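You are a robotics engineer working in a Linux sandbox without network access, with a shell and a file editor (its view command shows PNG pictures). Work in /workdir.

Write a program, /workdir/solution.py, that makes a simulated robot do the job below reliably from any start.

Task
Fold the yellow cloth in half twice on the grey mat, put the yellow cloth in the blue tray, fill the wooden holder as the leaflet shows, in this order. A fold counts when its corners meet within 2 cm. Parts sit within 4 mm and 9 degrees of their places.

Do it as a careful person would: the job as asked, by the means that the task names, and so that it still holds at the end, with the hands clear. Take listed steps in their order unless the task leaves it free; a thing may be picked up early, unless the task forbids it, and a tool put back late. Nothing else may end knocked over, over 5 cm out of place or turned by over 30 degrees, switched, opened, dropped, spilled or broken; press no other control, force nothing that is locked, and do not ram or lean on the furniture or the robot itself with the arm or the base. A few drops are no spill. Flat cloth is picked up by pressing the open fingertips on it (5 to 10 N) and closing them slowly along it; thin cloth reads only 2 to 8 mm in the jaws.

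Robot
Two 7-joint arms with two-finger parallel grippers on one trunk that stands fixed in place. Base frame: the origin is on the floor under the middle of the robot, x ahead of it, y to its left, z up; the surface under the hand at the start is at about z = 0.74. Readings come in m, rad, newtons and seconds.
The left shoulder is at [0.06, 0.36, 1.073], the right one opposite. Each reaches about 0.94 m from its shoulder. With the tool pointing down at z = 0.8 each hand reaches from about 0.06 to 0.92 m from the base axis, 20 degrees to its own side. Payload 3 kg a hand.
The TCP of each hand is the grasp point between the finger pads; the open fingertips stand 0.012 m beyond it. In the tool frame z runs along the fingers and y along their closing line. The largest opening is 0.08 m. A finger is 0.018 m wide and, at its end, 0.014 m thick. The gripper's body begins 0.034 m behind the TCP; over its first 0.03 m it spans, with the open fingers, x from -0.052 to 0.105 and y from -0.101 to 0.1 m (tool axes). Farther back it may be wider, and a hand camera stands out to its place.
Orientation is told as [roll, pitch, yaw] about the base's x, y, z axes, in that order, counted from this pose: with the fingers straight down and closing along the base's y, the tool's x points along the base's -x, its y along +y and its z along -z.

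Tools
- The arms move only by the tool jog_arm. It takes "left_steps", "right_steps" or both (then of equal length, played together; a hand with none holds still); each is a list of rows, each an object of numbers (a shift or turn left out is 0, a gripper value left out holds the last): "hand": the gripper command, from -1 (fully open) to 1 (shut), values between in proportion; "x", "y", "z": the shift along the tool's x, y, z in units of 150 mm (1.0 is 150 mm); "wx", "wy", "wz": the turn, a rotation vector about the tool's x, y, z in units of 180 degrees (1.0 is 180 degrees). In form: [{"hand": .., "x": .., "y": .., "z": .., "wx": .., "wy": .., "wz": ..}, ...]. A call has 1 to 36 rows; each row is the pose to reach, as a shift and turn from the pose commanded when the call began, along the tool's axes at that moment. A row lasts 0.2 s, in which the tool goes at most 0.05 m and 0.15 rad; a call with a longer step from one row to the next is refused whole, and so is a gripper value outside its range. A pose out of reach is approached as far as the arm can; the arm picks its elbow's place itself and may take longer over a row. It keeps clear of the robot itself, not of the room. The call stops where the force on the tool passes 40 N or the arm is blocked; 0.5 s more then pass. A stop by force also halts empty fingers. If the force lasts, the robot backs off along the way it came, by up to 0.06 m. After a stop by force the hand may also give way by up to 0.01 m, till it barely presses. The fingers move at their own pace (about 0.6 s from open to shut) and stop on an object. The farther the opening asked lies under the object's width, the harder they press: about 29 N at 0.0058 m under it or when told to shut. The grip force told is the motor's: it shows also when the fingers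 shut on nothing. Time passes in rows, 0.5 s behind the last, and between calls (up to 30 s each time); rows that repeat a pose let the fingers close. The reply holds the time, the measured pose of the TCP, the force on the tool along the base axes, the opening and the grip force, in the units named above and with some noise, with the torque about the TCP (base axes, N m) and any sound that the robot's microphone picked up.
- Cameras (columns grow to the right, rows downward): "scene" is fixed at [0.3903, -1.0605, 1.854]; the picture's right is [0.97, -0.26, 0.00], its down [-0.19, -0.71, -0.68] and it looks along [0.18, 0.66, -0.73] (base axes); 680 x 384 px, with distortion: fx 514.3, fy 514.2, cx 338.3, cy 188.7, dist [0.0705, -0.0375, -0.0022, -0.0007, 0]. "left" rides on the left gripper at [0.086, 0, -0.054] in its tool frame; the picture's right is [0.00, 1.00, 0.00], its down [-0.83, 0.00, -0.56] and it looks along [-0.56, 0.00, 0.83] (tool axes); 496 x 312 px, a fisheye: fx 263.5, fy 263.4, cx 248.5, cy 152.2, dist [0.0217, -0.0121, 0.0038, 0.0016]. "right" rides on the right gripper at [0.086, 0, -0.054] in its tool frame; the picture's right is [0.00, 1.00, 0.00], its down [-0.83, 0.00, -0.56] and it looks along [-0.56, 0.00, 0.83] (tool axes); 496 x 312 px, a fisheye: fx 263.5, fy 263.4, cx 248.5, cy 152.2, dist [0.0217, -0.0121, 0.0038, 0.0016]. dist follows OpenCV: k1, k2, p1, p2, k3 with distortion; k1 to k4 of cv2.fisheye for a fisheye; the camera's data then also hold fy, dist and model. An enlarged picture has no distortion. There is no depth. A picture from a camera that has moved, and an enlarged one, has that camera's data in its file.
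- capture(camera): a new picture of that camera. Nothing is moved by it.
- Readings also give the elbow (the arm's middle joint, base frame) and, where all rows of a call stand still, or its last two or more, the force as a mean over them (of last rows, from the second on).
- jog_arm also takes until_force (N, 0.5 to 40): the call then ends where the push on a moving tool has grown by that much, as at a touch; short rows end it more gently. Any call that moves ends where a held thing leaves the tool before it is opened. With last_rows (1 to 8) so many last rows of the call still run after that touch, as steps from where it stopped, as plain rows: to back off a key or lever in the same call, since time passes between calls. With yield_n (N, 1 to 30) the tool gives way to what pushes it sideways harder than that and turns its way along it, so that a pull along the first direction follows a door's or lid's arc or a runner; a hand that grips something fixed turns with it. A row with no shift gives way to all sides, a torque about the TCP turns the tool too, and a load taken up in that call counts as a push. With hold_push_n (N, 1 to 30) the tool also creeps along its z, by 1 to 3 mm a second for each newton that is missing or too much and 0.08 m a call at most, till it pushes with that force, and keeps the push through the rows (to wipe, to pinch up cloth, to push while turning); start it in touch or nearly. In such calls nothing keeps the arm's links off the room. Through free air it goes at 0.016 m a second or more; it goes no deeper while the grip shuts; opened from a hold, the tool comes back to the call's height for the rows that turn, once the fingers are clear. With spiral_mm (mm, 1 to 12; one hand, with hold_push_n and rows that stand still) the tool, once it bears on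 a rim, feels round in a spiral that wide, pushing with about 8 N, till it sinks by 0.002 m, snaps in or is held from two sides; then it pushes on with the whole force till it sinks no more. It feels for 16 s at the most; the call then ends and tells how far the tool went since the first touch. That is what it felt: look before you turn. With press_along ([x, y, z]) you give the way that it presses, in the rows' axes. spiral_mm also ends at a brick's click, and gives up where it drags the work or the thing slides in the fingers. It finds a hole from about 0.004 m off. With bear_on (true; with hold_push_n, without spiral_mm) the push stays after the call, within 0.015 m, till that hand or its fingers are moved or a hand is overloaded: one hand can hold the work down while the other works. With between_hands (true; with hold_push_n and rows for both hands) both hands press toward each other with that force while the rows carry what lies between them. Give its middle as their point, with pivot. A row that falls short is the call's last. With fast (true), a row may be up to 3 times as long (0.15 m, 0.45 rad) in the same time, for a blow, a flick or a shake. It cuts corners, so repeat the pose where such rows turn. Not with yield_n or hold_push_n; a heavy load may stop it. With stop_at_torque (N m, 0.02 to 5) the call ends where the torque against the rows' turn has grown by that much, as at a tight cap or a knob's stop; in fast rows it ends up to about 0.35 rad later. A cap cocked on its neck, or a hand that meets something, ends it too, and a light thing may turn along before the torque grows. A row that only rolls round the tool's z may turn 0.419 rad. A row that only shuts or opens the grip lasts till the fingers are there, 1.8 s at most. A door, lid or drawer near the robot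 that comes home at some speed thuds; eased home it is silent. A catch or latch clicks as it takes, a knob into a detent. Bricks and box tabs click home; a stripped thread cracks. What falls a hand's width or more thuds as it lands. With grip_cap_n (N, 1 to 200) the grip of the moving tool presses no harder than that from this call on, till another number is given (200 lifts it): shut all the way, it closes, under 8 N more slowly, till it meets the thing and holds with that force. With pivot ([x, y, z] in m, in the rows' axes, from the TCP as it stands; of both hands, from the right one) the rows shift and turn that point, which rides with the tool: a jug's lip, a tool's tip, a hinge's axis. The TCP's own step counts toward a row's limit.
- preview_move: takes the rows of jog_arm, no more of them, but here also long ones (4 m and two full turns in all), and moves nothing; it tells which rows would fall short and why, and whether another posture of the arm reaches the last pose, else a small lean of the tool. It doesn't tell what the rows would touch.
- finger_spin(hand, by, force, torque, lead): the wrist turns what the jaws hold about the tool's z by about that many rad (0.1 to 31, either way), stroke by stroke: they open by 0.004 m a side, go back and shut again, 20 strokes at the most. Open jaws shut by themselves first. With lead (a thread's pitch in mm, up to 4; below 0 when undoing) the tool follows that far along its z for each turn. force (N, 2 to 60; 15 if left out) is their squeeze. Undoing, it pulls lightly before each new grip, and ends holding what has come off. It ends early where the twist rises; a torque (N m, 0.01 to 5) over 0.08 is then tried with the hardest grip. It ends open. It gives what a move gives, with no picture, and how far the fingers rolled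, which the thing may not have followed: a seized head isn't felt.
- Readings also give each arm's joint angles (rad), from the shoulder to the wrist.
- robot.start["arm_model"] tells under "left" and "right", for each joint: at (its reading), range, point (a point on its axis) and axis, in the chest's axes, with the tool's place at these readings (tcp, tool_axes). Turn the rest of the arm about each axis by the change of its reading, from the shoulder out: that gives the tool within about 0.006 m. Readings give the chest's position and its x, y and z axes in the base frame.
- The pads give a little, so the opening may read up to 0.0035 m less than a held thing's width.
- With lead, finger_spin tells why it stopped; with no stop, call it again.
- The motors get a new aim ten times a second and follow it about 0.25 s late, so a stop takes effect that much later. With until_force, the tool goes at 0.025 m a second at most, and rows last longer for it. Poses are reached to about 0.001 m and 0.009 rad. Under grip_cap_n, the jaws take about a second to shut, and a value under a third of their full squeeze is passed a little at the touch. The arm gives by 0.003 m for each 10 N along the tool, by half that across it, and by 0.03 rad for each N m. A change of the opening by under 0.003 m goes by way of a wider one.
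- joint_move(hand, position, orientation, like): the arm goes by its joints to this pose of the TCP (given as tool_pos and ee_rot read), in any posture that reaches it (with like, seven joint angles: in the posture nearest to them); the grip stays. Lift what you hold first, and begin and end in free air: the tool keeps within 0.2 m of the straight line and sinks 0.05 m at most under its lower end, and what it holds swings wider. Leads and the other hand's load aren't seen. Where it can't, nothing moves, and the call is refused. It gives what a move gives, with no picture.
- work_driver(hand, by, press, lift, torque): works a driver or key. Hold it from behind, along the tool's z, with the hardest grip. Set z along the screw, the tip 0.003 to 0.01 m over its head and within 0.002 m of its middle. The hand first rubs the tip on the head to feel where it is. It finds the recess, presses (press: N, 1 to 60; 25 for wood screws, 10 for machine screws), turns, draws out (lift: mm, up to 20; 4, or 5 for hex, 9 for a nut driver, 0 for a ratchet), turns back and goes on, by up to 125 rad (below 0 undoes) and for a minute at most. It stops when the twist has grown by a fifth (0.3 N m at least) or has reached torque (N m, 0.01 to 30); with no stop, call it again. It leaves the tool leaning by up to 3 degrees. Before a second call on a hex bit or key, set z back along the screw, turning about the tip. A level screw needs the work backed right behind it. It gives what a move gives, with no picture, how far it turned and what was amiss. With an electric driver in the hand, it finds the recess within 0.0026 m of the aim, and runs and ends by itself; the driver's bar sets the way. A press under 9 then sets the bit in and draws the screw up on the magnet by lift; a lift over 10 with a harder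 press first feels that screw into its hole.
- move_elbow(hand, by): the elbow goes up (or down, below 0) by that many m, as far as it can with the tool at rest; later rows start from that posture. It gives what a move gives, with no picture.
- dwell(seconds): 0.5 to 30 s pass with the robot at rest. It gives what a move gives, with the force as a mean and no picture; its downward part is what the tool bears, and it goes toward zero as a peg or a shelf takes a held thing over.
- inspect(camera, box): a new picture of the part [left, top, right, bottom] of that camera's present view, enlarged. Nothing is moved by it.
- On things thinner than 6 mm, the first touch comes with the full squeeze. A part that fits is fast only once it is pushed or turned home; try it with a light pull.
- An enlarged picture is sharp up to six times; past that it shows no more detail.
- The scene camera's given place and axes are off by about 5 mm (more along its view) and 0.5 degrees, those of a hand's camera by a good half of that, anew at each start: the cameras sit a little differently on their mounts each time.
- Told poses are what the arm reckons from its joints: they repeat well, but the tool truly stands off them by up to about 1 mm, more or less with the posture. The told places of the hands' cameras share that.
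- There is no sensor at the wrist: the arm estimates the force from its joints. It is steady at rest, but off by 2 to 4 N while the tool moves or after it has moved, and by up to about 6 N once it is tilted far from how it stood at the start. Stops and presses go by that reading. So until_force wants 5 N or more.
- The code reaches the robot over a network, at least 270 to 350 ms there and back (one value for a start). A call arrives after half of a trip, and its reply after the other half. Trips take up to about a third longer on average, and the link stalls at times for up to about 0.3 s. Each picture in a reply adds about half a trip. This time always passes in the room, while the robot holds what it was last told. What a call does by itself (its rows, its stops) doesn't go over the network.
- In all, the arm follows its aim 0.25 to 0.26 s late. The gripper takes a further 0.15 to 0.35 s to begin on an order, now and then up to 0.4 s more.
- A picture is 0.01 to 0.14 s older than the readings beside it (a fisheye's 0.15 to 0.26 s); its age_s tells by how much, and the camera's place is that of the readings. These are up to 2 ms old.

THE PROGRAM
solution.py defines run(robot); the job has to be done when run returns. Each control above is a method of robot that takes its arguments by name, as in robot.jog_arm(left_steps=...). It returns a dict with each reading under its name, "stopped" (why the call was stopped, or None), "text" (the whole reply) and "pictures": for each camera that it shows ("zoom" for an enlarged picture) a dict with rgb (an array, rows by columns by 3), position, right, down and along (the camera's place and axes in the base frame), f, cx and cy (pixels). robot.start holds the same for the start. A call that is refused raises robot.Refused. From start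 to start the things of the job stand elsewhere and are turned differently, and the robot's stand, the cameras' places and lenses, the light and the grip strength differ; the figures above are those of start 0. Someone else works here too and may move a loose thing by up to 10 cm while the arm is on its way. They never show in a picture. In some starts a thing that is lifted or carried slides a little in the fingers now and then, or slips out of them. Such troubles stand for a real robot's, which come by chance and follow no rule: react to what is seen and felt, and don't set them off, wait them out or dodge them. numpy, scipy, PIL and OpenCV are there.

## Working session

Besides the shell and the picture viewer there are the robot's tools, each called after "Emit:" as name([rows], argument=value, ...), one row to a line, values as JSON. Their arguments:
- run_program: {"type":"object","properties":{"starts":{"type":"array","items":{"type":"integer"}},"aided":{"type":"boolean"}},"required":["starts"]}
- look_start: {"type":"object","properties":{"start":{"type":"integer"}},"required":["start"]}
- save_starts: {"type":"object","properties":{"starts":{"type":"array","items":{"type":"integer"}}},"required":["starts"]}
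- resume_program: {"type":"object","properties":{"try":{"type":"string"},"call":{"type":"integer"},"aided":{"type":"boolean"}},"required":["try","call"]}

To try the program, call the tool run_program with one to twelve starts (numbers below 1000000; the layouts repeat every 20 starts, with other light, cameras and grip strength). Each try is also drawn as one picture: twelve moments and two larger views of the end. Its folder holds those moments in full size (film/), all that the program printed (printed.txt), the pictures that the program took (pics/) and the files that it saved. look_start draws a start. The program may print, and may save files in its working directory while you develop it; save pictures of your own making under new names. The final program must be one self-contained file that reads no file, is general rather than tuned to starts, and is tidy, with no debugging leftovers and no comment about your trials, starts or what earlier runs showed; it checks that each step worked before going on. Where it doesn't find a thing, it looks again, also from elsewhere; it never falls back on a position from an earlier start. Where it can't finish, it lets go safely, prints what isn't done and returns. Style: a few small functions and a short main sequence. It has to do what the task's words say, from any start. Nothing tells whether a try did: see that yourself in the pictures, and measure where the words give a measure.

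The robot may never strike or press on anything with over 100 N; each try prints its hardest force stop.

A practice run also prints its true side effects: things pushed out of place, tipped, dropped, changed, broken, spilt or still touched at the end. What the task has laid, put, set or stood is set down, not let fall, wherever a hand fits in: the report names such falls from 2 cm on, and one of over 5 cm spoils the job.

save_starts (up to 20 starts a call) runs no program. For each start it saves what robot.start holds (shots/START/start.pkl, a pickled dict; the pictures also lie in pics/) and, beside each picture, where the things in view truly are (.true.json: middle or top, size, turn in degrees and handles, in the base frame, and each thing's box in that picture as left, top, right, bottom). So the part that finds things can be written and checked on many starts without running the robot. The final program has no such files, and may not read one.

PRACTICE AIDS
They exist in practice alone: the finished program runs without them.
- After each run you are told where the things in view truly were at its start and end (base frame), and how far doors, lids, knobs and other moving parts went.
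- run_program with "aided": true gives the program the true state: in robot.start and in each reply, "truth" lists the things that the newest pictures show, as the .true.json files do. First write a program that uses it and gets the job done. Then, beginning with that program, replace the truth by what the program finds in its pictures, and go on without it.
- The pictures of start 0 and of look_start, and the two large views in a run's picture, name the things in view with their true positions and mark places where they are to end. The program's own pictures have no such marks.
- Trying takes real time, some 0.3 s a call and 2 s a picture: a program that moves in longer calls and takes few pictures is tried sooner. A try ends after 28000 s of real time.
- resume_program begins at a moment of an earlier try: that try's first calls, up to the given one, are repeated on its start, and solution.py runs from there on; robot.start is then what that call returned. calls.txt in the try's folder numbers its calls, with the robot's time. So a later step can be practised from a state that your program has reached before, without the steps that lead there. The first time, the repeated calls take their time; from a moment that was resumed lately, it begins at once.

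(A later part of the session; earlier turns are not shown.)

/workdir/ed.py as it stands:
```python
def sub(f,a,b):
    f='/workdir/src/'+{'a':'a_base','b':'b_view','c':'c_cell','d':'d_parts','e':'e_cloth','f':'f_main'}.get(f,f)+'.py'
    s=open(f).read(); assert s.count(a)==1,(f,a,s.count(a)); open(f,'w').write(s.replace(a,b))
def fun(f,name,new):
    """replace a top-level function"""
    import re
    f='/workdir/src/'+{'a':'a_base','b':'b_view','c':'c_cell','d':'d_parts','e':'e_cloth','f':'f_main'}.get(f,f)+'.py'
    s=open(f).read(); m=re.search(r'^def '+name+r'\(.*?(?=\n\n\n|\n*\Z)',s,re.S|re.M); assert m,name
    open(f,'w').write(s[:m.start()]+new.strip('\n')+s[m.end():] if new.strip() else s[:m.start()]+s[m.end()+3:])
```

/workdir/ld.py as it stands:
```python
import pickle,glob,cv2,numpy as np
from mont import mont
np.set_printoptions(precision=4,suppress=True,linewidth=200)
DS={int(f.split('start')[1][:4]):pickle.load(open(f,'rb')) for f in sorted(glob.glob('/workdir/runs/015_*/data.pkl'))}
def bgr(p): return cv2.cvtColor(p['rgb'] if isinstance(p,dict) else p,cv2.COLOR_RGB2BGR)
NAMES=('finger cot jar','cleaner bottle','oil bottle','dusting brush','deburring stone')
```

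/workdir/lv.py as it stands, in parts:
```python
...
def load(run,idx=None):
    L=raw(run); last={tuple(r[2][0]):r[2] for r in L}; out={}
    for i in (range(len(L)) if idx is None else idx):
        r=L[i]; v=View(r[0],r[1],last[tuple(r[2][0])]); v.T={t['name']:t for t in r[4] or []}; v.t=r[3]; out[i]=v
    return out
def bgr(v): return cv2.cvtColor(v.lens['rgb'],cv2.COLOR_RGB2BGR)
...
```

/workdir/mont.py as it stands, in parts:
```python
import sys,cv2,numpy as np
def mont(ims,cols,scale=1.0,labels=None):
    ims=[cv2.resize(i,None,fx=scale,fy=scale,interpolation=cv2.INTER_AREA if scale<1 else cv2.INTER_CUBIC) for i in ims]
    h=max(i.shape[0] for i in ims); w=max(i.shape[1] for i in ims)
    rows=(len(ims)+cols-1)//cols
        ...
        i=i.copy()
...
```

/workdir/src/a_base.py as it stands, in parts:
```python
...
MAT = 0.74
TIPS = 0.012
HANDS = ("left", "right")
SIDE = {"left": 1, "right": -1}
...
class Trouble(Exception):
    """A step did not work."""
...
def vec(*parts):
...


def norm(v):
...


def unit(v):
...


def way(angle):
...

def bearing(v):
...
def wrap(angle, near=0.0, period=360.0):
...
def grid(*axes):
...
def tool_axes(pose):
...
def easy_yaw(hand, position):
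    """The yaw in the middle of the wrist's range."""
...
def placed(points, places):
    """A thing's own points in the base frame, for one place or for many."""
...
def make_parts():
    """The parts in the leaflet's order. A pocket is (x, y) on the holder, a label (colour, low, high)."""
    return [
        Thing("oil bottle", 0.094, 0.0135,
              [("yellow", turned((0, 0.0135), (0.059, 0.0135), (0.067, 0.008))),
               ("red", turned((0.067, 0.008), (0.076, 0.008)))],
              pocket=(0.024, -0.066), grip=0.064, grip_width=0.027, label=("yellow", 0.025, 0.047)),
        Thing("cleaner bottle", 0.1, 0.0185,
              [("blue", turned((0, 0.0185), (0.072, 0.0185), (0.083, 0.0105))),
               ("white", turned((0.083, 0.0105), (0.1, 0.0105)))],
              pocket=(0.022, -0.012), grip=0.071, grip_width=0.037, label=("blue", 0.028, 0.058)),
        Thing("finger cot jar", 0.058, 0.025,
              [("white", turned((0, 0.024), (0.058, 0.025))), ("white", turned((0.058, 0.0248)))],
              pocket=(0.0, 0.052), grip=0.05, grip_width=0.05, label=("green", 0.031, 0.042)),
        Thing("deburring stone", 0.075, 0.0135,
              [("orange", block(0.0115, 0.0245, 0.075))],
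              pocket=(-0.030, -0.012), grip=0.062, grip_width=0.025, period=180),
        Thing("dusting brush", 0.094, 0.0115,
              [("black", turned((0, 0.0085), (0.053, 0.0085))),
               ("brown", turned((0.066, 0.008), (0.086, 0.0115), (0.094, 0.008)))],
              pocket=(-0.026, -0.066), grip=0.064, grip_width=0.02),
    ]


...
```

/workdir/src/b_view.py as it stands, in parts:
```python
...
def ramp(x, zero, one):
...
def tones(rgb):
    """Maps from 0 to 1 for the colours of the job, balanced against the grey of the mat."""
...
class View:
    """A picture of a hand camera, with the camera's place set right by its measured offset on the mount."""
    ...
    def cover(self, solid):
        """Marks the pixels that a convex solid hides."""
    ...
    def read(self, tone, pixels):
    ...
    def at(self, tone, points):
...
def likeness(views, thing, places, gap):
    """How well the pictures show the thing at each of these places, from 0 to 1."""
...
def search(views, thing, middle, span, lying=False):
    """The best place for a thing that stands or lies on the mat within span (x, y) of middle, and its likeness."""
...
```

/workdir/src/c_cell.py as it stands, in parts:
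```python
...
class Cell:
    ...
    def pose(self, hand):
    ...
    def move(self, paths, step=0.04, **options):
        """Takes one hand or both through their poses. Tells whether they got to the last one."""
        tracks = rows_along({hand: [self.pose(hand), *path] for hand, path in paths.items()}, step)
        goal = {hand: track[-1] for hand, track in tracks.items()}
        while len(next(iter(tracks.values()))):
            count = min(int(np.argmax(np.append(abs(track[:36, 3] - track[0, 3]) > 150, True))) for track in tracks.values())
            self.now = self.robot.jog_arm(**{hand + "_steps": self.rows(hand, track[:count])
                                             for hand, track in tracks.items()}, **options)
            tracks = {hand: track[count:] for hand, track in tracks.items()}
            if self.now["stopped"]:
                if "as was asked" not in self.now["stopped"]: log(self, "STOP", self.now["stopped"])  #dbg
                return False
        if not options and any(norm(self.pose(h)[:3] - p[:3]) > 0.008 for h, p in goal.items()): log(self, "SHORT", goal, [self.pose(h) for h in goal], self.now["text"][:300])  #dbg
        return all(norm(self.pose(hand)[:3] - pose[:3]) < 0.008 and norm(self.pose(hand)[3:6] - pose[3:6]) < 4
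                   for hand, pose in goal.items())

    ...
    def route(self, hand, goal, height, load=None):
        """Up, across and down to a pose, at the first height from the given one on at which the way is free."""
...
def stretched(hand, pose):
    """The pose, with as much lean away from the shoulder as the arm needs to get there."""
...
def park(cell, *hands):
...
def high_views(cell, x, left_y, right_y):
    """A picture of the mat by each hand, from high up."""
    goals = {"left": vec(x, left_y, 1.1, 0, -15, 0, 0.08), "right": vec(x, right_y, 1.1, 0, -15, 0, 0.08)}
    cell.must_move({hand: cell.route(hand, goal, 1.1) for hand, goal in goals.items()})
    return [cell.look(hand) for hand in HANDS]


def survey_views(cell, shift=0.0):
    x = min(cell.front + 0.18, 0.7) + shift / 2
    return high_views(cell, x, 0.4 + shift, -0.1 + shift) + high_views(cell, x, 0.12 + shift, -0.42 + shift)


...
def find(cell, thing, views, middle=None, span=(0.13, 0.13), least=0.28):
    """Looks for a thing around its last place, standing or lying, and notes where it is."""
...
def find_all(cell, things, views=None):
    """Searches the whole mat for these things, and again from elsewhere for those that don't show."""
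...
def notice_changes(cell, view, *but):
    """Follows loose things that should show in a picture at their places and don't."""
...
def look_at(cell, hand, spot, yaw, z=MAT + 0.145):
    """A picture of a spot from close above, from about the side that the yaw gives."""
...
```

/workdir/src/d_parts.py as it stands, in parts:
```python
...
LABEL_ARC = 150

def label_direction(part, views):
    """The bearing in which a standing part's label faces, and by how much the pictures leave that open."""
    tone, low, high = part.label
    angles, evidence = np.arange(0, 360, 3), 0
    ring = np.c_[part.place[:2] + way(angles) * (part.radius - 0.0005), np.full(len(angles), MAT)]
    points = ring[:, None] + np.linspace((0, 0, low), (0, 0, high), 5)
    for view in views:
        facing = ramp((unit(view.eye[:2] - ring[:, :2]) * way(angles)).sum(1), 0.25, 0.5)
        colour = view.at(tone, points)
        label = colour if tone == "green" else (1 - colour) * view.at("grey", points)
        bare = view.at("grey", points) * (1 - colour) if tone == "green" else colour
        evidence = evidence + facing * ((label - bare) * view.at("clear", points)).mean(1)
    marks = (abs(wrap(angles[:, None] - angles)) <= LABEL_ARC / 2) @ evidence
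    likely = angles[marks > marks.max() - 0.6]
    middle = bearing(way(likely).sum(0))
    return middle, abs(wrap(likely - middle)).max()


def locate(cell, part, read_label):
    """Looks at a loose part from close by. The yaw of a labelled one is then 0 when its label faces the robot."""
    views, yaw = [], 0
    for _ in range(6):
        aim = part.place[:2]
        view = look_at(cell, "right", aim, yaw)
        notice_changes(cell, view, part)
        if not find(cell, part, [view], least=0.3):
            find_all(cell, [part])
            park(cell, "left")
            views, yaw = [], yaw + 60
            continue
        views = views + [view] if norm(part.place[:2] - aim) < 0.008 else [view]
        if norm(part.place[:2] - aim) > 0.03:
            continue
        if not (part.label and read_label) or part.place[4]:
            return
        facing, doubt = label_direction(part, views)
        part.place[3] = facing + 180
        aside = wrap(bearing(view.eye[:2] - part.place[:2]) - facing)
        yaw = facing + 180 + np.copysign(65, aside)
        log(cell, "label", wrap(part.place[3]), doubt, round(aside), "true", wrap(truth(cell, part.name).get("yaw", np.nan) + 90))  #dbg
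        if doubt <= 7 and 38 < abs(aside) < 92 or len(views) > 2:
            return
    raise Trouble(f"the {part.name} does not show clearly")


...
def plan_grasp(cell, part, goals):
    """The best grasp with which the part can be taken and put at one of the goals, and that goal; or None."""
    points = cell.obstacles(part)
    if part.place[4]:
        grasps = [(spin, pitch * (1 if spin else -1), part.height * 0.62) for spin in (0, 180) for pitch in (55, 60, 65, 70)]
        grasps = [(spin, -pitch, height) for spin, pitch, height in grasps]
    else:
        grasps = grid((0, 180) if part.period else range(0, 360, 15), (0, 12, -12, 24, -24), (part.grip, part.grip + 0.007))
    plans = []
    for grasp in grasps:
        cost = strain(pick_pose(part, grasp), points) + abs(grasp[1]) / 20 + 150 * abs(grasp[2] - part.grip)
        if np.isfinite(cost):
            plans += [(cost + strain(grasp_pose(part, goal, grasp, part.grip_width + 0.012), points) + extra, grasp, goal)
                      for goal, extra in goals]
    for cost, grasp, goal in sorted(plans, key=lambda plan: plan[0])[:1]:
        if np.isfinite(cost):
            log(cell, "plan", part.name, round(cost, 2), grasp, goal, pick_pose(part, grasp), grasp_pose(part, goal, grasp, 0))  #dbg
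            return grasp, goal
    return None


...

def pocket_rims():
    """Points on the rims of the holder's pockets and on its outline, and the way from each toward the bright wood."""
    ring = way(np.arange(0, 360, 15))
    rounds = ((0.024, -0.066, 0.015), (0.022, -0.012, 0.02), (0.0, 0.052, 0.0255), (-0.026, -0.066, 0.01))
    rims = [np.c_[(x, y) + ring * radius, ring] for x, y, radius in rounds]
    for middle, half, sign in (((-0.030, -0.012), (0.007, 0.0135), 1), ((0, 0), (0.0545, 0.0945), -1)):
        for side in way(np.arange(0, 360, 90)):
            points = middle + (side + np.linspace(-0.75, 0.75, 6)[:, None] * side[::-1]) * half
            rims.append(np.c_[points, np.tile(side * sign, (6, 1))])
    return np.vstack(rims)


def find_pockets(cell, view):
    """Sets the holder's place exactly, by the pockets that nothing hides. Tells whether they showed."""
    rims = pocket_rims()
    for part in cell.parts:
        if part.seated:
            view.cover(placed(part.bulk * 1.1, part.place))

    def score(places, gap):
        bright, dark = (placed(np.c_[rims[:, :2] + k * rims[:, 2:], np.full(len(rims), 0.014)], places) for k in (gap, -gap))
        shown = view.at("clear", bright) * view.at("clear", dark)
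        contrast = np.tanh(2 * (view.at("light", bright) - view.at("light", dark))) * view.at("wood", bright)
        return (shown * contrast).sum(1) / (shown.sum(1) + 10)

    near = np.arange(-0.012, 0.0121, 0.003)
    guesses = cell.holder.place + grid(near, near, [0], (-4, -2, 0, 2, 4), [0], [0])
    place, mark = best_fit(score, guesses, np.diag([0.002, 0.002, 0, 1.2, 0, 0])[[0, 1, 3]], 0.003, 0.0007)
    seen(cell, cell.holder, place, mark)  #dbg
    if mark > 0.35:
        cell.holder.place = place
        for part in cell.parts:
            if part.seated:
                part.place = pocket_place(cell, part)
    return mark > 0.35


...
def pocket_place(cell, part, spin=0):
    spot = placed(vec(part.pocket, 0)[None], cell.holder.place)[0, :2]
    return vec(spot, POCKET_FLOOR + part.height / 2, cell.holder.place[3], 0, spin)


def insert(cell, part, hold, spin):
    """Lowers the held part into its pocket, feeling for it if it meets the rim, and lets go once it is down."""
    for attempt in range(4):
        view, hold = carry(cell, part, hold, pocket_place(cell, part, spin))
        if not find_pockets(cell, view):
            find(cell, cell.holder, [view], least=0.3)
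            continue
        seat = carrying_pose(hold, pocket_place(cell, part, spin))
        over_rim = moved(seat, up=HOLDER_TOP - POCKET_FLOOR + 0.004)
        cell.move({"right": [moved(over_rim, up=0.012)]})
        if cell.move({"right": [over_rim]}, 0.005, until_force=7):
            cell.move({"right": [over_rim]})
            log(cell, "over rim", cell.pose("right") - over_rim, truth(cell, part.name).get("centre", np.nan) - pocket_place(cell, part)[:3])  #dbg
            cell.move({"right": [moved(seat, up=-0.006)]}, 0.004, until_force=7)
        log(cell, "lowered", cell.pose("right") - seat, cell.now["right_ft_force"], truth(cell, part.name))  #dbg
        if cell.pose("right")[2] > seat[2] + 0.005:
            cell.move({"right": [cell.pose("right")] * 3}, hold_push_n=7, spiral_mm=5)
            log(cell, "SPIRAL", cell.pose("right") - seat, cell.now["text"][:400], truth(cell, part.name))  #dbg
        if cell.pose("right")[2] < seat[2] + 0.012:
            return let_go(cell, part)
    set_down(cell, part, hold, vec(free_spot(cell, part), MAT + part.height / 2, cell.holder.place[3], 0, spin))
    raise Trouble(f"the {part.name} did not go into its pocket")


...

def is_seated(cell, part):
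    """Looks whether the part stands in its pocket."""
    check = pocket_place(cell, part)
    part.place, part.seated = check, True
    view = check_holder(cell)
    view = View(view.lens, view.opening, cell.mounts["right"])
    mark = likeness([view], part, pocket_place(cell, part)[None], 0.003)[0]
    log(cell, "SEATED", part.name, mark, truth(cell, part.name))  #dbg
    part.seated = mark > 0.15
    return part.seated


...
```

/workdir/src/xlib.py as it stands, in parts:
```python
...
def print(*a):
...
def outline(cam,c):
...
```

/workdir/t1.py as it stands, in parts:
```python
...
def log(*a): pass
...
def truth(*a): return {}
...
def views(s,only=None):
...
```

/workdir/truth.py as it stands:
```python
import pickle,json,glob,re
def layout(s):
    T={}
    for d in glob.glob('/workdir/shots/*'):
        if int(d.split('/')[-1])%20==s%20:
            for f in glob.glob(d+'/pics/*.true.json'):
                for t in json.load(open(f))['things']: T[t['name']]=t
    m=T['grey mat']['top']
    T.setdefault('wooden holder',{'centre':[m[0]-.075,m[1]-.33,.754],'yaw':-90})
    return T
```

```bash
cd /workdir && grep -h "\] label" runs/017_start*/log.txt | cut -c1-70 | awk '{printf "%s %.0f d%.0f a%s e%.0f | ", $2,$4,$5,$6,$4-$8} END{print ""}'; grep -A14 "plan deburring" runs/017_start2005/log.txt | cut -c1-250 | grep -v "^left\|^right"; grep -h "over rim\|lowered" runs/017_start20{04,11,13,17}/log.txt | cut -c1-150; python3 lv.py 3 017/2004:11,15,20,24,28 017/2017:9
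```

```text
v7] -180 d42 a-180 e-314 | v8] 135 d3 a-19 e1 | v9] 136 d2 a-66 e2 | v13] 64 d2 a-64 e-0 | v17] -36 d0 a37 e-1 | v18] -36 d0 a64 e-1 | v7] -170 d44 a172 e-54 | v8] -120 d3 a57 e-4 | v12] -178 d44 a-179 e-6 | v13] -170 d2 a-73 e2 | v17] -62 d2 a64 e0 | v20] -72 d0 a73 e0 | v7] 28 d4 a-28 e-6 | v8] 32 d2 a-69 e-2 | v15] 30 d3 a29 e1 | v16] 30 d3 a64 e1 | v20] -69 d0 a70 e-2 | v24] 46 d2 a-46 e-0 | v7] -180 d42 a180 e-350 | v8] 165 d3 a99 e-5 | v9] 164 d2 a105 e-6 | v13] -129 d3 a128 e-9 | v14] -126 d6 a61 e-6 | v18] 178 d50 a-180 e44 | v19] 138 d3 a-25 e3 | v20] 136 d2 a-64 e2 | v22] -177 d48 a-179 e-314 | v23] 141 d3 a-23 e4 | v24] 138 d0 a-64 e1 | v7] 48 d3 a-47 e-1 | v11] 0 d18 a0 e-13 | v12] 14 d2 a51 e0 | v16] -180 d48 a180 e-349 | v17] 166 d2 a119 e-2 | v18] 168 d0 a104 e-1 | v21] -170 d38 a169 e-346 | v22] 176 d2 a100 e-0 | v7] 120 d3 a-117 e9 | v8] 118 d4 a-62 e8 | v11] 116 d2 a-115 e8 | v12] 116 d2 a-65 e8 | 
[163 v24] plan deburring stone 5.35 [  0.    -24.      0.062] [  0.7245  -0.2983   0.7835   0.5167   0.     180.    ] [  0.653   -0.2435   0.802   18.8349 -22.7149  -7.7482   0.043 ] [  0.7245  -0.2983   0.808  180.5167  23.999    0.2164   0.    ]
[165 v25] seen deburring stone [ 0.6526 -0.2435  0.7775 20.4068  0.    ] 0.82 err [ 0.6 -0.5]
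[174 v25] gripped 0.0248 [ 0.      0.0007  0.0001 -0.2387  0.0664  0.1309 -0.043 ] {'centre': [0.652, -0.243, 0.778], 'yaw': -71.0, 'tilt': 0, 'foot_top_z': [0.74, 0.815]}
[181 v26] in hand [-0.0023 -0.     -0.0044  0.      2.8535  0.    ] [0.6154 0.5724] width 0.0248 true [-0.0014  0.0009  0.0004] 0
[181 v26] seen wooden holder [ 0.7559 -0.2857  0.754  -0.2807  0.    ] 0.72 err [ 0.9 -0.7]
[185 v26] over rim [-0.      0.0002  0.0001 -0.0391  0.002   0.1994  0.    ] [0.0002 0.0005 0.0265]
[187 v26] lowered [ 0.0003 -0.0006  0.0217 -0.0633  0.0009  0.0815  0.    ] [0.3, 0.4, 0.3] {'centre': [0.726, -0.298, 0.805], 'yaw': 89.0, 'tilt': 0, 'foot_top_z': [0.768, 0.843]}
[204 v26] SPIRAL [ 0.0013 -0.0052  0.0211  2.9935 -0.1424  0.108   0.    ] t: 204.3
[60 v11] over rim [-0.0005  0.0003  0.0004 -0.1602  0.1026 -0.104   0.    ] [0.0013 0.0019 0.027 ]
[62 v11] lowered [ 0.     -0.      0.0202 -0.0459  0.1675 -0.0059  0.    ] [-0.5, 0.5, -0.2] {'centre': [0.88, -0.301, 0.813], 'yaw': -92.0, 'tilt': 1
[95 v15] over rim [-0.0001  0.0005 -0.0002  0.1605 -0.0278 -0.029   0.    ] [ 0.0007 -0.0001  0.026 ]
[96 v15] lowered [-0.     -0.0001  0.0206  0.1605 -0.0278 -0.029   0.    ] [-0.4, -0.6, -1.9] {'centre': [0.878, -0.248, 0.817], 'yaw': -89.0, 'tilt':
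[136 v20] over rim [-0.0004 -0.0007  0.0005  0.2219  0.0192  0.0348  0.    ] [-0.0005 -0.0008  0.027 ]
[139 v20] lowered [-0.0005  0.0005 -0.0002 -0.2937 -0.0386 -0.1832  0.    ] [0.5, 1.0, 2.0] {'centre': [0.855, -0.184, 0.775], 'yaw': -89.0, 'tilt': 1
[170 v24] over rim [ 0.0001  0.0002 -0.0002  0.366   0.2305 -0.0051  0.    ] [0.0014 0.0005 0.0255]
[172 v24] lowered [ 0.0003 -0.0005  0.0218  0.366   0.2305 -0.0051  0.    ] [0.3, -1.2, 0.4] {'centre': [0.826, -0.248, 0.805], 'yaw': -90.0, 'tilt': 
[206 v28] over rim [ 0.0001  0.0001 -0.0002  0.1566 -0.0228  0.0239  0.    ] [-0.0006 -0.0003  0.027 ]
[208 v28] lowered [-0.0002  0.0001 -0.0008 -0.2627  0.2372 -0.0866  0.    ] [0.6, 0.3, 2.6] {'centre': [0.829, -0.302, 0.793], 'yaw': -83.0, 'tilt': 0
[91 v18] over rim [-0.0005  0.0009 -0.0007  0.1868  0.068   0.6359  0.    ] [-0.0006  0.0004  0.023 ]
[93 v18] lowered [ 0.0001 -0.0005  0.0024  0.1505  0.1146 -0.1326  0.    ] [1.1, 0.2, -0.5] {'centre': [0.779, -0.352, 0.793], 'yaw': -88.0, 'tilt': 0
[124 v22] over rim [-0.0001 -0.0001  0.     -0.1805  0.1693 -0.231   0.    ] [-0.      0.0005  0.026 ]
[127 v22] lowered [-0.      0.0003 -0.0001 -0.1815  0.402   0.168   0.    ] [0.8, -0.4, -0.1] {'centre': [0.777, -0.297, 0.796], 'yaw': -89.0, 'tilt':
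[158 v26] over rim [ 0.0003  0.0004  0.0005 -0.4935 -0.5075  0.1035  0.    ] [-0.0002  0.0002  0.027 ]
[161 v26] lowered [-0.0003  0.0008 -0.0001  0.0406 -0.0031 -0.2008  0.    ] [-1.8, -1.5, 0.5] {'centre': [0.755, -0.233, 0.775], 'yaw': -89.0, 'tilt':
[193 v30] over rim [-0.0002 -0.0005  0.0003 -0.0816 -0.1149 -0.0738  0.    ] [-0.0002 -0.0001  0.0265]
[196 v30] lowered [-0.0004  0.0007  0.0004 -0.088  -0.0004 -0.1317  0.    ] [0.0, -2.4, 0.8] {'centre': [0.724, -0.296, 0.784], 'yaw': 90.0, 'tilt': 0
[230 v34] over rim [-0.0008  0.0009 -0.0001  0.2865  0.1169 -0.0428  0.    ] [-0.0018 -0.0002  0.026 ]
[233 v34] lowered [ 0.0004  0.0001  0.0002  0.2255 -0.3002  0.2485  0.    ] [-0.8, 0.5, 0.1] {'centre': [0.729, -0.352, 0.793], 'yaw': -83.0, 'tilt': 
[65 v11] over rim [ 0.0001  0.0001  0.0003 -0.1595  0.3238  0.0805  0.    ] [-0.0004  0.0007  0.026 ]
[68 v11] lowered [ 0.0003 -0.0003 -0.0001 -0.0454 -0.1623  0.324   0.    ] [-1.2, -0.4, 2.3] {'centre': [0.829, -0.351, 0.793], 'yaw': -83.0, 'tilt': 
[103 v16] over rim [ 0.0001  0.0002 -0.0002 -0.0133  0.0993  0.0572  0.    ] [ 0.0006 -0.0005  0.026 ]
[106 v16] lowered [ 0.0003  0.0002 -0.0002 -0.0131  0.1565 -0.042   0.    ] [-0.5, 1.8, 3.9] {'centre': [0.826, -0.297, 0.796], 'yaw': -84.0, 'tilt': 
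[163 v26] over rim [ 0.0001  0.0008 -0.0002 -0.1668 -0.0903  0.3317  0.    ] [0.     0.0002 0.026 ]
[165 v26] lowered [ 0.0001 -0.     -0.0005  0.1197  0.0005  0.0001  0.    ] [0.5, -2.2, 1.7] {'centre': [0.805, -0.235, 0.775], 'yaw': -91.0, 'tilt': 
[197 v30] over rim [ 0.0001 -0.0004 -0.0001 -0.0759 -0.1139  0.1533  0.    ] [ 0.0016 -0.0005  0.0265]
[200 v30] lowered [ 0.0001  0.0011  0.      0.3236 -0.1174  0.1247  0.    ] [0.7, -1.8, 1.5] {'centre': [0.774, -0.297, 0.784], 'yaw': 89.0, 'tilt': 1
[234 v34] over rim [-0.0003 -0.0005 -0.0002  0.0658 -0.0902  0.0889  0.    ] [-0.0015 -0.0014  0.026 ]
[237 v34] lowered [ 0.0004  0.0006 -0.0003  0.0415  0.1547  0.0087  0.    ] [1.2, 0.2, 1.8] {'centre': [0.778, -0.351, 0.793], 'yaw': -122.0, 'tilt': 
[48 v9] over rim [-0.0006 -0.0002  0.      0.0281  0.2477 -0.0089  0.    ] [ 0.0003 -0.0002  0.025 ]
[50 v9] lowered [-0.     -0.0002  0.0011  0.0281  0.2477 -0.0089  0.    ] [0.9, -1.1, 1.8] {'centre': [0.73, -0.4, 0.793], 'yaw': -87.0, 'tilt': 1, 'f
[83 v14] over rim [ 0.0002 -0.0001 -0.0001  0.0727  0.0813 -0.0807  0.    ] [-0.0002 -0.0007  0.026 ]
[85 v14] lowered [-0.      0.0007  0.0003  0.0727  0.0813 -0.0807  0.    ] [2.1, 0.5, 1.2] {'centre': [0.727, -0.347, 0.796], 'yaw': -90.0, 'tilt': 0,
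[149 v24] over rim [ 0.0001  0.0003 -0.0005  0.134  -0.0625  0.1625  0.    ] [0.0001 0.0007 0.026 ]
[152 v24] lowered [ 0.0002 -0.0009 -0.0003  0.1401  0.0455  0.0933  0.    ] [3.6, -1.1, 2.1] {'centre': [0.704, -0.282, 0.775], 'yaw': -89.0, 'tilt': 
[180 v28] over rim [-0.0001 -0.0004 -0.0004  0.1912  0.1718  0.0422  0.    ] [ 0.0012 -0.0012  0.0255]
[182 v28] lowered [0.0007 0.0005 0.0221 0.1912 0.1718 0.0422 0.    ] [1.5, -1.8, 1.2] {'centre': [0.676, -0.347, 0.805], 'yaw': -89.0, 'tilt': 0, 'foo
[215 v32] over rim [ 0.0002  0.0002 -0.0004  0.1805  0.1742 -0.0095  0.    ] [-0.0006 -0.002   0.026 ]
[217 v32] lowered [ 0.0002 -0.0001  0.     -0.2718  0.202  -0.0349  0.    ] [3.3, -2.0, 1.9] {'centre': [0.678, -0.402, 0.793], 'yaw': -68.0, 'tilt': 
```

View /workdir/v/a.png

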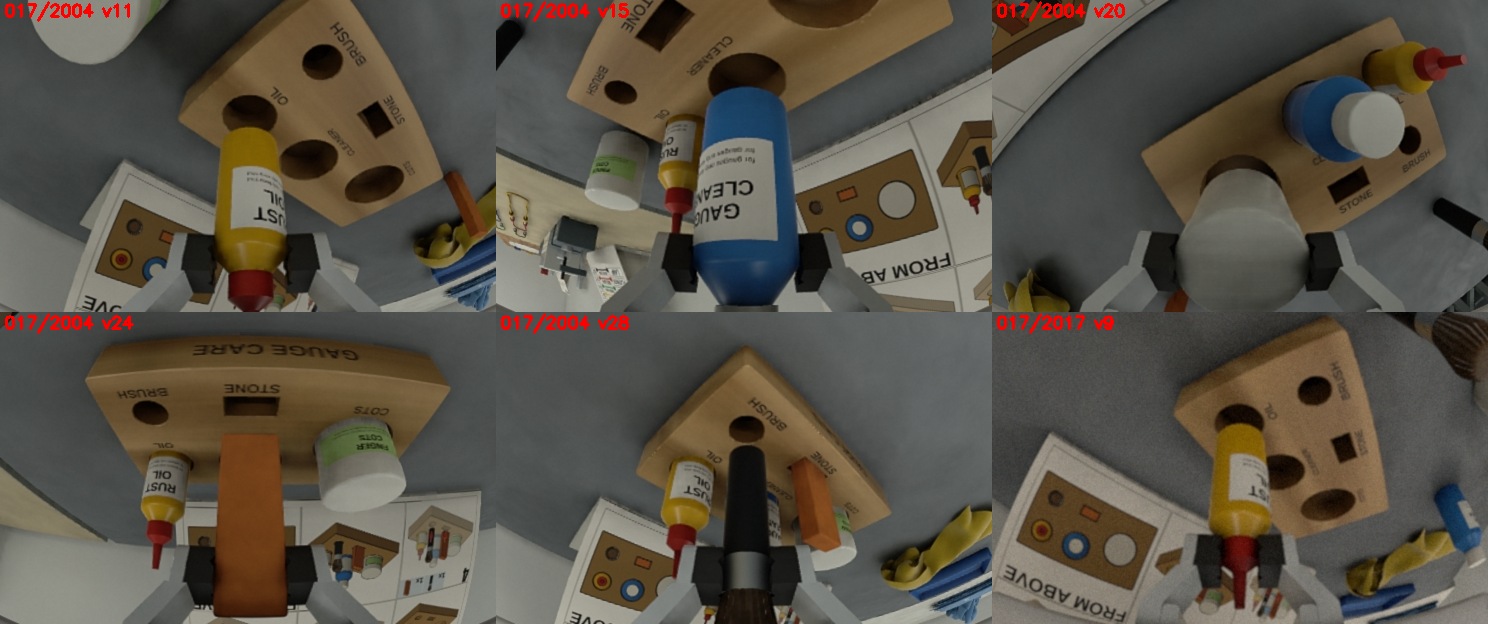

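```bash
cd /workdir && cat > t3.py <<'E'
from t1 import *
import lv,re
def ld2(part,view):
    tone,low,high=part.label
    angles=np.arange(0,360,2)
    ring=np.c_[part.place[:2]+way(angles)*part.radius,np.full(len(angles),MAT)]
    points=ring[:,None]+np.linspace((0,0,low),(0,0,high),7)
    rgb=view.lens['rgb'].astype(np.float32)
    image=cv2.GaussianBlur(rgb,(0,0),.6)+1
    upper=image[:len(image)*2//3].reshape(-1,3); grey=upper[(upper.min(1)>0.72*upper.max(1))&(upper.max(1)>50)]; image/=np.median(grey,0)
    view.tones['chroma']=np.ptp(image,axis=2)
    weight=ramp((unit(view.eye[:2]-ring[:,:2])*way(angles)).sum(1),.25,.5)*view.at('clear',points).mean(1)
    colour=view.at(tone,points).mean(1)
    if MODE==1:
        c=view.at('chroma',points).mean(1)
        hi=np.average(c,weights=weight*colour**3+1e-9); lo=np.average(c,weights=weight*(1-colour)**3+1e-9)
        if hi>2*lo: colour=ramp(c,lo,hi)
    ev=weight*(2*colour-1)*(1 if tone=='green' else -1)
    marks=(abs(wrap(angles[:,None]-angles))<=75)@ev
    likely=angles[marks>marks.max()-.9]; middle=bearing(way(likely).sum(0))
    return middle,abs(wrap(likely-middle)).max()
if not os.path.exists('LV.pkl'):
    L=[]
    for part in make_parts()[:3]:
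        for s,(D,T) in DS.items():
            for k,v in views(s,part.name).items(): L.append((part.name,s,v,T[part.name]))
    for f in sorted(glob.glob('runs/017_*/log.txt')):
        ls=open(f).read().split('\n')
        for a,b in zip(ls,ls[1:]):
            if '] label' in b:
                i=int(re.search(r'v(\d+)',b)[1]); n=re.search(r'seen (.*?) \[',a)[1]; v=lv.load(f.split('/')[1],[i])[i]; L.append((n,int(f[14:18]),v,v.T[n]))
    P={p.name:p for p in make_parts()}
    pickle.dump([(n,s,{k:x for k,x in v.__dict__.items() if k!='tones'},v.tones['clear'].astype(bool),t,search([v],P[n],t['centre'][:2],(.01,.01))[0]) for n,s,v,t in L],open('LV.pkl','wb'))
L=pickle.load(open('LV.pkl','rb'))
for part in make_parts()[:3]:
    o=[]
    for n,s,d,cl,t,q in L:
        if n!=part.name: continue
        v=View.__new__(View); v.__dict__=dict(d); v.tones=tones(v.lens['rgb']); v.tones['clear']=cl.astype(np.float32); part.place=q
        rel=wrap(t['yaw']+270-bearing(v.eye[:2]-q[:2]))
        if 25<abs(rel)<125:
            e=[]
            for MODE in (0,1): f,dd=ld2(part,v); e.append(round(wrap(f-t['yaw']-270)))
            o.append((round(rel),*e,s))
    print(part.name,' '.join('%d:%d,%d'%x[:3]+(f'({x[3]})' if abs(x[2])>3 else '') for x in sorted(o)))
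E
python3 t3.py
```

```text
oil bottle -119:-5,-3 -117:-3,-2 -114:-5,-2 -106:-2,-2 -104:-2,-2 -99:-2,0 -94:-1,0 -91:-2,-1 -74:0,1 -65:1,0 -63:2,1 -53:2,2 -44:2,3 -30:2,1 33:-9,-4(2011) 34:-5,-2 35:-5,-3 37:-3,-2 47:-2,-2 48:-4,-3 55:-2,-1 57:-3,-2 61:-1,-2 63:0,0 71:-3,-1 108:1,2 108:2,3
cleaner bottle -121:0,-1 -121:0,0 -119:-2,-1 -109:1,0 -108:1,1 -68:-1,1 -55:2,2 -52:3,4(2017) -35:11,9(1004) 64:-2,-3 64:-1,-2 65:-3,-3 70:0,-1 76:-1,-1 87:-1,-2 89:2,0 96:1,0 98:1,0 98:2,-1
finger cot jar -123:1,1 -116:1,1 -115:3,4(1002) -103:1,1 -100:2,1 -88:1,0 -73:1,0 -64:1,0 -63:0,-1 -60:0,0 -36:-1,-2 -35:-1,-1 -32:1,-2 42:0,1 46:-1,2 62:0,0 63:0,0 63:0,1 66:1,0 68:0,1 71:0,1 119:-1,-1 124:-1,-1
```

```bash
cd /workdir && python3 - <<'E'
from ed import *
sub('a','pocket=(0.024, -0.066), grip=0.064, grip_width=0.027','pocket=(0.024, -0.066), grip=0.073, grip_width=0.018')
sub('a','pocket=(0.022, -0.012), grip=0.071, grip_width=0.037','pocket=(0.022, -0.012), grip=0.091, grip_width=0.023')
sub('a','pocket=(-0.030, -0.012), grip=0.062','pocket=(-0.0305, -0.012), grip=0.063')
fun('d','label_direction','''
def label_direction(part, view):
    """The bearing in which a standing part's label faces, and by how much the picture leaves that open."""
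    tone, low, high = part.label
    angles = np.arange(0, 360, 2)
    ring = np.c_[part.place[:2] + way(angles) * part.radius, np.full(len(angles), MAT)]
    points = ring[:, None] + np.linspace((0, 0, low), (0, 0, high), 7)
    shown = ramp((unit(view.eye[:2] - ring[:, :2]) * way(angles)).sum(1), 0.25, 0.5) * view.at("clear", points).mean(1)
    evidence = shown * (2 * view.at(tone, points).mean(1) - 1) * (1 if tone == "green" else -1)
    marks = (abs(wrap(angles[:, None] - angles)) <= LABEL_ARC / 2) @ evidence
    likely = angles[marks > marks.max() - 0.9]
    middle = bearing(way(likely).sum(0))
    return middle, abs(wrap(likely - middle)).max()
''')
fun('d','locate','''
def locate(cell, part, read_label):
    """Looks at a loose part from close by. The yaw of a labelled one is then 0 when its label faces the robot."""
    yaw = 0
    for attempt in range(6):
        aim = part.place[:2]
        view = look_at(cell, "right", aim, yaw)
        notice_changes(cell, view, part)
        if not find(cell, part, [view]):
            find_all(cell, [part])
            park(cell, "left")
            yaw += 60
        elif norm(part.place[:2] - aim) < 0.03:
            if not (part.label and read_label) or part.place[4]:
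                return
            facing, doubt = label_direction(part, view)
            aside = wrap(bearing(view.eye[:2] - part.place[:2]) - facing)
            part.place[3] = facing + 180
            log(cell, "label", wrap(part.place[3]), doubt, round(aside), "true", wrap(truth(cell, part.name).get("yaw", np.nan) + 90))  #dbg
            if doubt <= 7 and (50 < abs(aside) < 118 or attempt > 2):
                return
            edges = wrap(facing + 180 + vec(80, -80), easy_yaw("right", aim))
            yaw = edges[np.argmin(abs(edges - easy_yaw("right", aim)))]
    raise Trouble(f"the {part.name} does not show clearly")
''')
sub('d','(part.grip, part.grip + 0.007))','(part.grip, part.grip + 0.004))')
sub('d','''            cell.move({"right": [cell.pose("right")] * 3}, hold_push_n=7, spiral_mm=5)''',
'''            cell.move({"right": [cell.pose("right")] * 3}, hold_push_n=7, spiral_mm=5,
                      press_along=(-tool_axes(seat)[2]).tolist())''')
fun('d','is_seated','''
def is_seated(cell, part):
    """Looks whether the part stands in its pocket."""
    part.place = pocket_place(cell, part)
    view = look_at(cell, "right", cell.holder.place[:2] - (0.03, 0), 0, MAT + 0.17)
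    mark = likeness([view], part, part.place[None], 0.003)[0]
    log(cell, "SEATED", part.name, mark, truth(cell, part.name))  #dbg
    part.seated = mark > 0.15
    return part.seated
''')
sub('c','cell.route(hand, goal, 1.1) for hand, goal in goals.items()','cell.route(hand, stretched(hand, goal), 1.1) for hand, goal in goals.items()')
sub('c','x = min(cell.front + 0.18, 0.7) + shift / 2','x = min(cell.front + 0.18, 0.67) + shift / 2')
sub('c','self.now["text"][:300])','self.now["text"][-200:].replace("\\n", " "))')
sub('d','cell.now["text"][:400]','cell.now["stopped"], cell.now["text"][-150:].replace("\\n", " ")')
E
grep -h "SEATED" runs/017*/log.txt | awk '{printf "%s %.2f, ",$4,($6=="jar"?$7:$6)}'; echo; grep -h "seen wooden" runs/017*/log.txt | awk '{for(i=1;i<=NF;i++) if($i=="err") printf "%s ",$(i-1)}'; echo; ls runs | tr '\n' ' '; ls runs/008_start70 runs/008_start70/pics | head -50
```

```text
oil 0.38, cleaner 0.33, finger 0.54, deburring 0.62, dusting 0.28, oil 0.38, cleaner 0.41, finger 0.53, deburring 0.65, dusting 0.26, oil 0.37, cleaner 0.33, finger 0.53, deburring 0.51, oil 0.43, cleaner 0.26, finger 0.54, deburring 0.66, oil 0.36, cleaner 0.32, finger 0.53, deburring 0.63, 
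0.93 0.94 0.92 0.84 0.82 0.82 0.81 0.79 0.79 0.77 0.7 0.65 0.43 0.39 0.93 0.82 0.75 0.81 0.83 0.78 0.81 0.78 0.72 0.64 0.66 0.51 0.4 0.91 0.83 0.71 0.81 0.84 0.78 0.6 0.78 0.76 0.53 0.39 0.31 0.75 0.32 0.75 0.34 0.75 0.94 0.83 0.84 0.81 0.79 0.78 0.59 0.77 0.74 0.54 0.47 0.26 0.74 0.27 0.74 0.25 0.74 0.93 0.79 0.77 0.78 0.8 0.75 0.72 0.74 0.74 0.53 0.49 0.24 0.75 0.25 0.74 0.23 0.75 0.93 0.81 
002_start6 003_start10 003_start7 003_start8 005_start10 005_start110 005_start130 005_start150 005_start170 005_start190 005_start210 005_start230 005_start30 005_start50 005_start70 005_start90 006_start10 006_start16 006_start7 006_start8 007_start10 008_start10 008_start110 008_start130 008_start150 008_start30 008_start50 008_start70 008_start90 009_start70 010_start70 011_start70 012_start70 013_start70 014_start70 015_start1000 015_start1001 015_start1002 015_start1003 015_start1004 015_start1005 015_start1006 015_start1007 015_start1008 015_start1009 015_start1012 015_start1019 016_start1020 016_start1021 016_start1024 016_start1029 017_start2002 017_start2003 017_start2004 017_start2005 017_start2011 017_start2013 017_start2017 017_start2018 runs/008_start70:
calls.txt
film
film.png
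log.txt
pics
printed.txt
solution.py

runs/008_start70/pics:
000_left.json
000_left.png
000_right.json
000_right.png
000_scene.json
000_scene.png
027_zoom.json
027_zoom.png
034_zoom.json
034_zoom.png
040_zoom.json
040_zoom.png
047_left.json
047_left.png
054_zoom.json
054_zoom.png
059_zoom.json
059_zoom.png
067_zoom.json
067_zoom.png
072_zoom.json
072_zoom.png
077_zoom.json
077_zoom.png
083_zoom.json
083_zoom.png
```

```bash
cd /workdir && python3 - <<'E'
from ed import *
sub('a','pocket=(0.024, -0.066)','pocket=(0.024, -0.066, 0.015)')
sub('a','pocket=(0.022, -0.012)','pocket=(0.022, -0.012, 0.02)')
sub('a','pocket=(0.0, 0.052)','pocket=(0.0, 0.052, 0.0255)')
sub('a','pocket=(-0.026, -0.066)','pocket=(-0.026, -0.066, 0.01)')
sub('a','pocket=(-0.0305, -0.012)','pocket=(-0.0305, -0.012, 0.007, 0.0135)')
sub('a','A pocket is (x, y) on the holder, a label (colour, low, high).','A pocket is (x, y, radius or half sides), a label (colour, low, high).')
fun('d','pocket_rims','''
def rim(x, y, *size):
    """Points on a circle or a rectangle, each with its way outward."""
    if len(size) == 1:
        ring = way(np.arange(0, 360, 15))
        return np.c_[(x, y) + ring * size, ring]
    sides = np.repeat(way(np.arange(0, 360, 90)), 6, 0)
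    return np.c_[(x, y) + (sides + np.tile(np.linspace(-0.75, 0.75, 6), 4)[:, None] * sides[:, ::-1]) * size, sides]
''')
sub('d','    rims = pocket_rims()\n','    rims = np.vstack([rim(0, 0, 0.0545, 0.0945) * (1, 1, -1, -1)] + [rim(*part.pocket) for part in cell.parts if not part.seated])\n')
sub('d','vec(part.pocket, 0)','vec(part.pocket[:2], 0)')
E
cat mont.py; for s in 10 30 50 70; do ls runs/008_start$s/pics/*_zoom.png runs/008_start$s/pics/0[3-9]*_left.png | sort | head -7; done > /tmp/l; python3 mont.py v/a.png 7 0.42 $(cat /tmp/l); grep -h "FOLD\|EDGE\|^W" runs/008_start{10,30,50,70}/log.txt | cut -c1-150
```

```text
import sys,cv2,numpy as np
def mont(ims,cols,scale=1.0,labels=None):
    ims=[cv2.resize(i,None,fx=scale,fy=scale,interpolation=cv2.INTER_AREA if scale<1 else cv2.INTER_CUBIC) for i in ims]
    h=max(i.shape[0] for i in ims); w=max(i.shape[1] for i in ims)
    rows=(len(ims)+cols-1)//cols
    o=np.zeros((rows*h,cols*w,3),np.uint8)
    for k,i in enumerate(ims):
        if i.ndim==2: i=cv2.cvtColor(i,cv2.COLOR_GRAY2BGR)
        i=i.copy()
        if labels: cv2.putText(i,str(labels[k]),(4,16),0,0.55,(0,0,255),2)
        o[k//cols*h:k//cols*h+i.shape[0],k%cols*w:k%cols*w+i.shape[1]]=i
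    return o
if __name__=='__main__':
    out,cols,scale=sys.argv[1],int(sys.argv[2]),float(sys.argv[3])
    fs=sys.argv[4:]
    cv2.imwrite(out,mont([cv2.imread(f) for f in fs],cols,scale,[ '/'.join([f.split('/')[-3] if f.count('/')>1 else '',f.split('/')[-1][:-4]]) for f in fs]))
W 0.2848
EDGE 0.2881752938750996 [0.045 0.019]
EDGE 0.2930682514364188 [0.054 0.029]
FOLD1 [ 0.017 -0.008  0.   ] [0.012 0.01  0.005]
FOLD2 [-0.025  0.191  0.006] [0.01  0.023 0.018] [0.01  0.01  0.007] 0.779 0.33
FOLD3 [-0.073  0.123  0.019] [-0.006  0.026  0.034] [-0.001  0.003  0.017] 0.792 0.26
W 0.275
EDGE 0.28817355881482254 [0.028 0.018]
EDGE 0.28351014091210214 [0.057 0.04 ]
FOLD1 [0.024 0.005 0.001] [-0.001  0.011  0.01 ]
FOLD2 [-0.053  0.176  0.005] [-0.012  0.015  0.017] [0.    0.01  0.008] 0.771 0.35
FOLD3 [-0.012  0.156  0.004] [-0.024  0.11   0.008] [-0.015  0.054  0.015] 0.784 0.31
W 0.2857
EDGE 0.09529428104561156 [-0.037  0.047]
W 0.263
EDGE 0.28729427422070214 [0.049 0.062]
EDGE 0.28700696855651436 [0.04  0.042]
FOLD1 [ 0.001 -0.004  0.002] [0.014 0.018 0.026]
FOLD2 [0.014 0.007 0.027] [ 0.013 -0.001  0.026] [0.011 0.013 0.022] 0.768 0.26
FOLD3 [0.02  0.038 0.016] [ 0.093 -0.053 -0.005] [ 0.097 -0.061 -0.009] 0.791 0.31ls: cannot access 'runs/008_start50/pics/0[3-9]*_left.png': No such file or directory
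```

View /workdir/v/a.png

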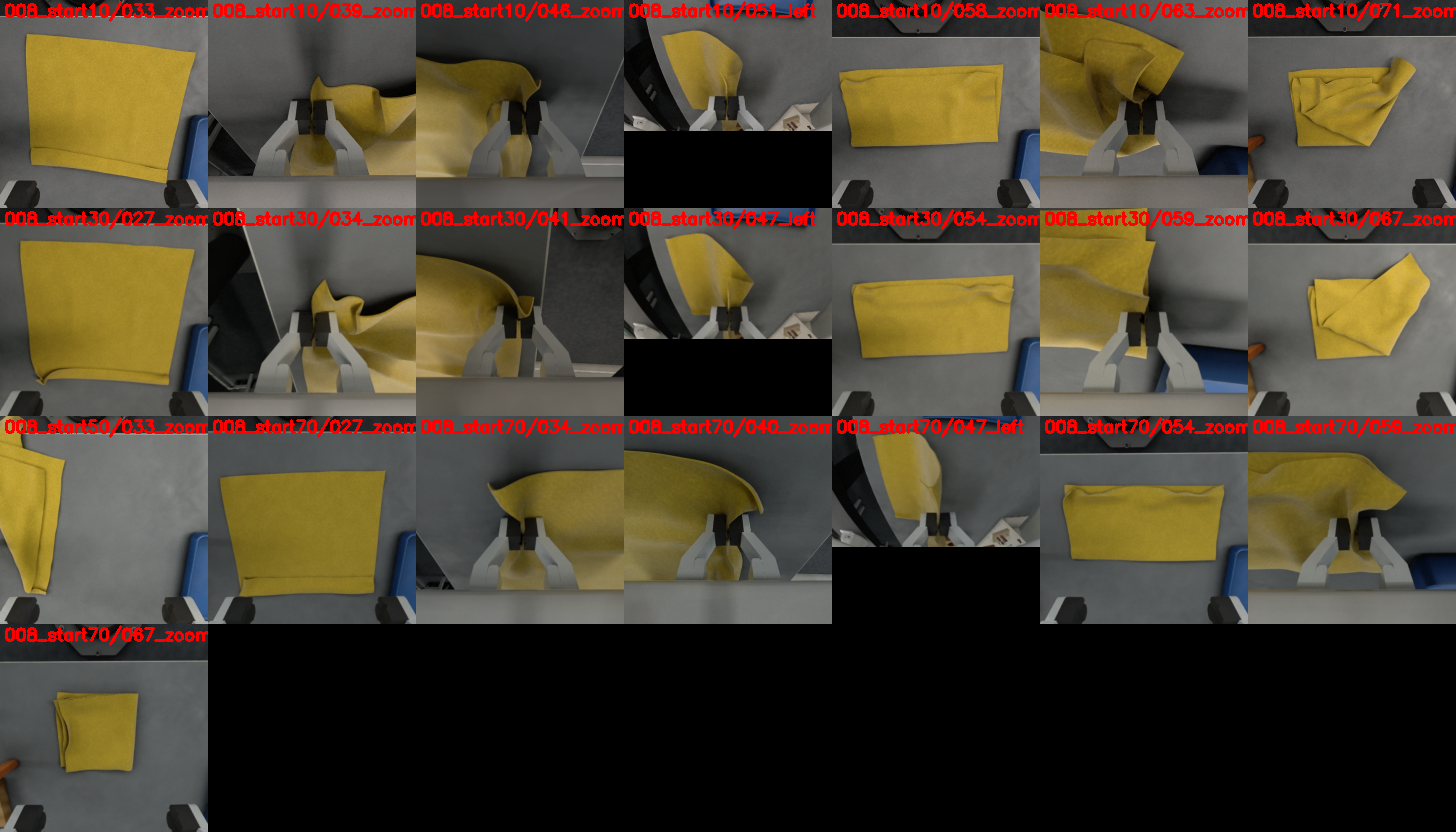

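```bash
cd /workdir && cat > src/e_cloth.py <<'E'
# ---------------------------------------------------------------- the cloth

CLOTH = 0.292
TOUCH = MAT + TIPS
LAYER = 0.0012


def cloth_outline(cell, views, level=MAT + 0.002):
    """Points about 2 mm apart round the largest yellow patch on a level, anticlockwise."""
    xs, ys = cell.front + np.arange(-0.06, 0.56, 0.0015), np.arange(-0.4, 0.75, 0.0015)
    points = grid(xs, ys, [level]).reshape(len(xs), len(ys), 3)
    total = weight = 0
    for view in views:
        view.cover(placed(cell.parts[0].bulk * 1.2, cell.parts[0].place))
        pixels = view.pixels(points)
        shown = view.read("clear", pixels) / norm(points - view.eye) ** 4
        total, weight = total + shown * view.read("yellow", pixels), weight + shown
    patches = cv2.findContours(np.uint8(total > weight / 2), cv2.RETR_EXTERNAL, cv2.CHAIN_APPROX_NONE)[0]
    if not patches or max(map(cv2.contourArea, patches)) < 2000:
        raise Trouble("the cloth does not show")
    columns, rows = max(patches, key=cv2.contourArea)[:, 0].T
    return np.c_[xs[rows], ys[columns]]


def loose_corners(outline):
    """The two pointed ends of a crumpled cloth that lie nearest, left and right, each with the way into the cloth."""
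    before, after = (unit(np.roll(outline, k, 0) - outline) for k in (14, -14))
    pointed = wrap(bearing(after) - bearing(-before))
    inward = unit(before + after + unit(outline.mean(0) - outline))
    picks = [np.argmax(outline @ way(180 - 50 * SIDE[hand]) + 0.0006 * np.minimum(pointed, 100)) for hand in HANDS]
    return [(outline[pick], inward[pick]) for pick in picks]


E
cat > t6.py <<'E'
from t1 import *
import lv
from truth import layout
class C: pass
ims=[]
L=[(s,views(s,'s2l')['s2l']) for s in DS]+[(s,lv.load(f'017_start{s}',[4])[4]) for s in (2011,2013,2017,2018)]
for s,v in L:
    T=layout(s); c=C(); c.front=T['grey mat']['top'][0]-.353; c.parts=make_parts(); c.parts[0].place=vec(T['oil bottle']['centre'],0,0,0)
    O=cloth_outline(c,[v]); m=O.mean(0)
    P=grid(m[0]+np.arange(.14,-.14,-.0012),m[1]+np.arange(.15,-.15,-.0012),[MAT+.002]).reshape(234,-1,3)
    im=cv2.remap(bgr(v.lens),v.pixels(P).astype(np.float32),None,1)
    px=lambda p:(int((m[1]+.15-p[1])/.0012),int((m[0]+.14-p[0])/.0012))
    for q in T['yellow cloth']['own_corners']: cv2.circle(im,px(q),3,(0,0,255),1)
    for p,d in loose_corners(O): cv2.line(im,px(p),px(p+d*.04),(255,0,0),1)
    ims.append(im)
cv2.imwrite('v/a.png',mont(ims,6,1,[s for s,_ in L]))
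E
python3 t6.py
```

```text
(no output)
```

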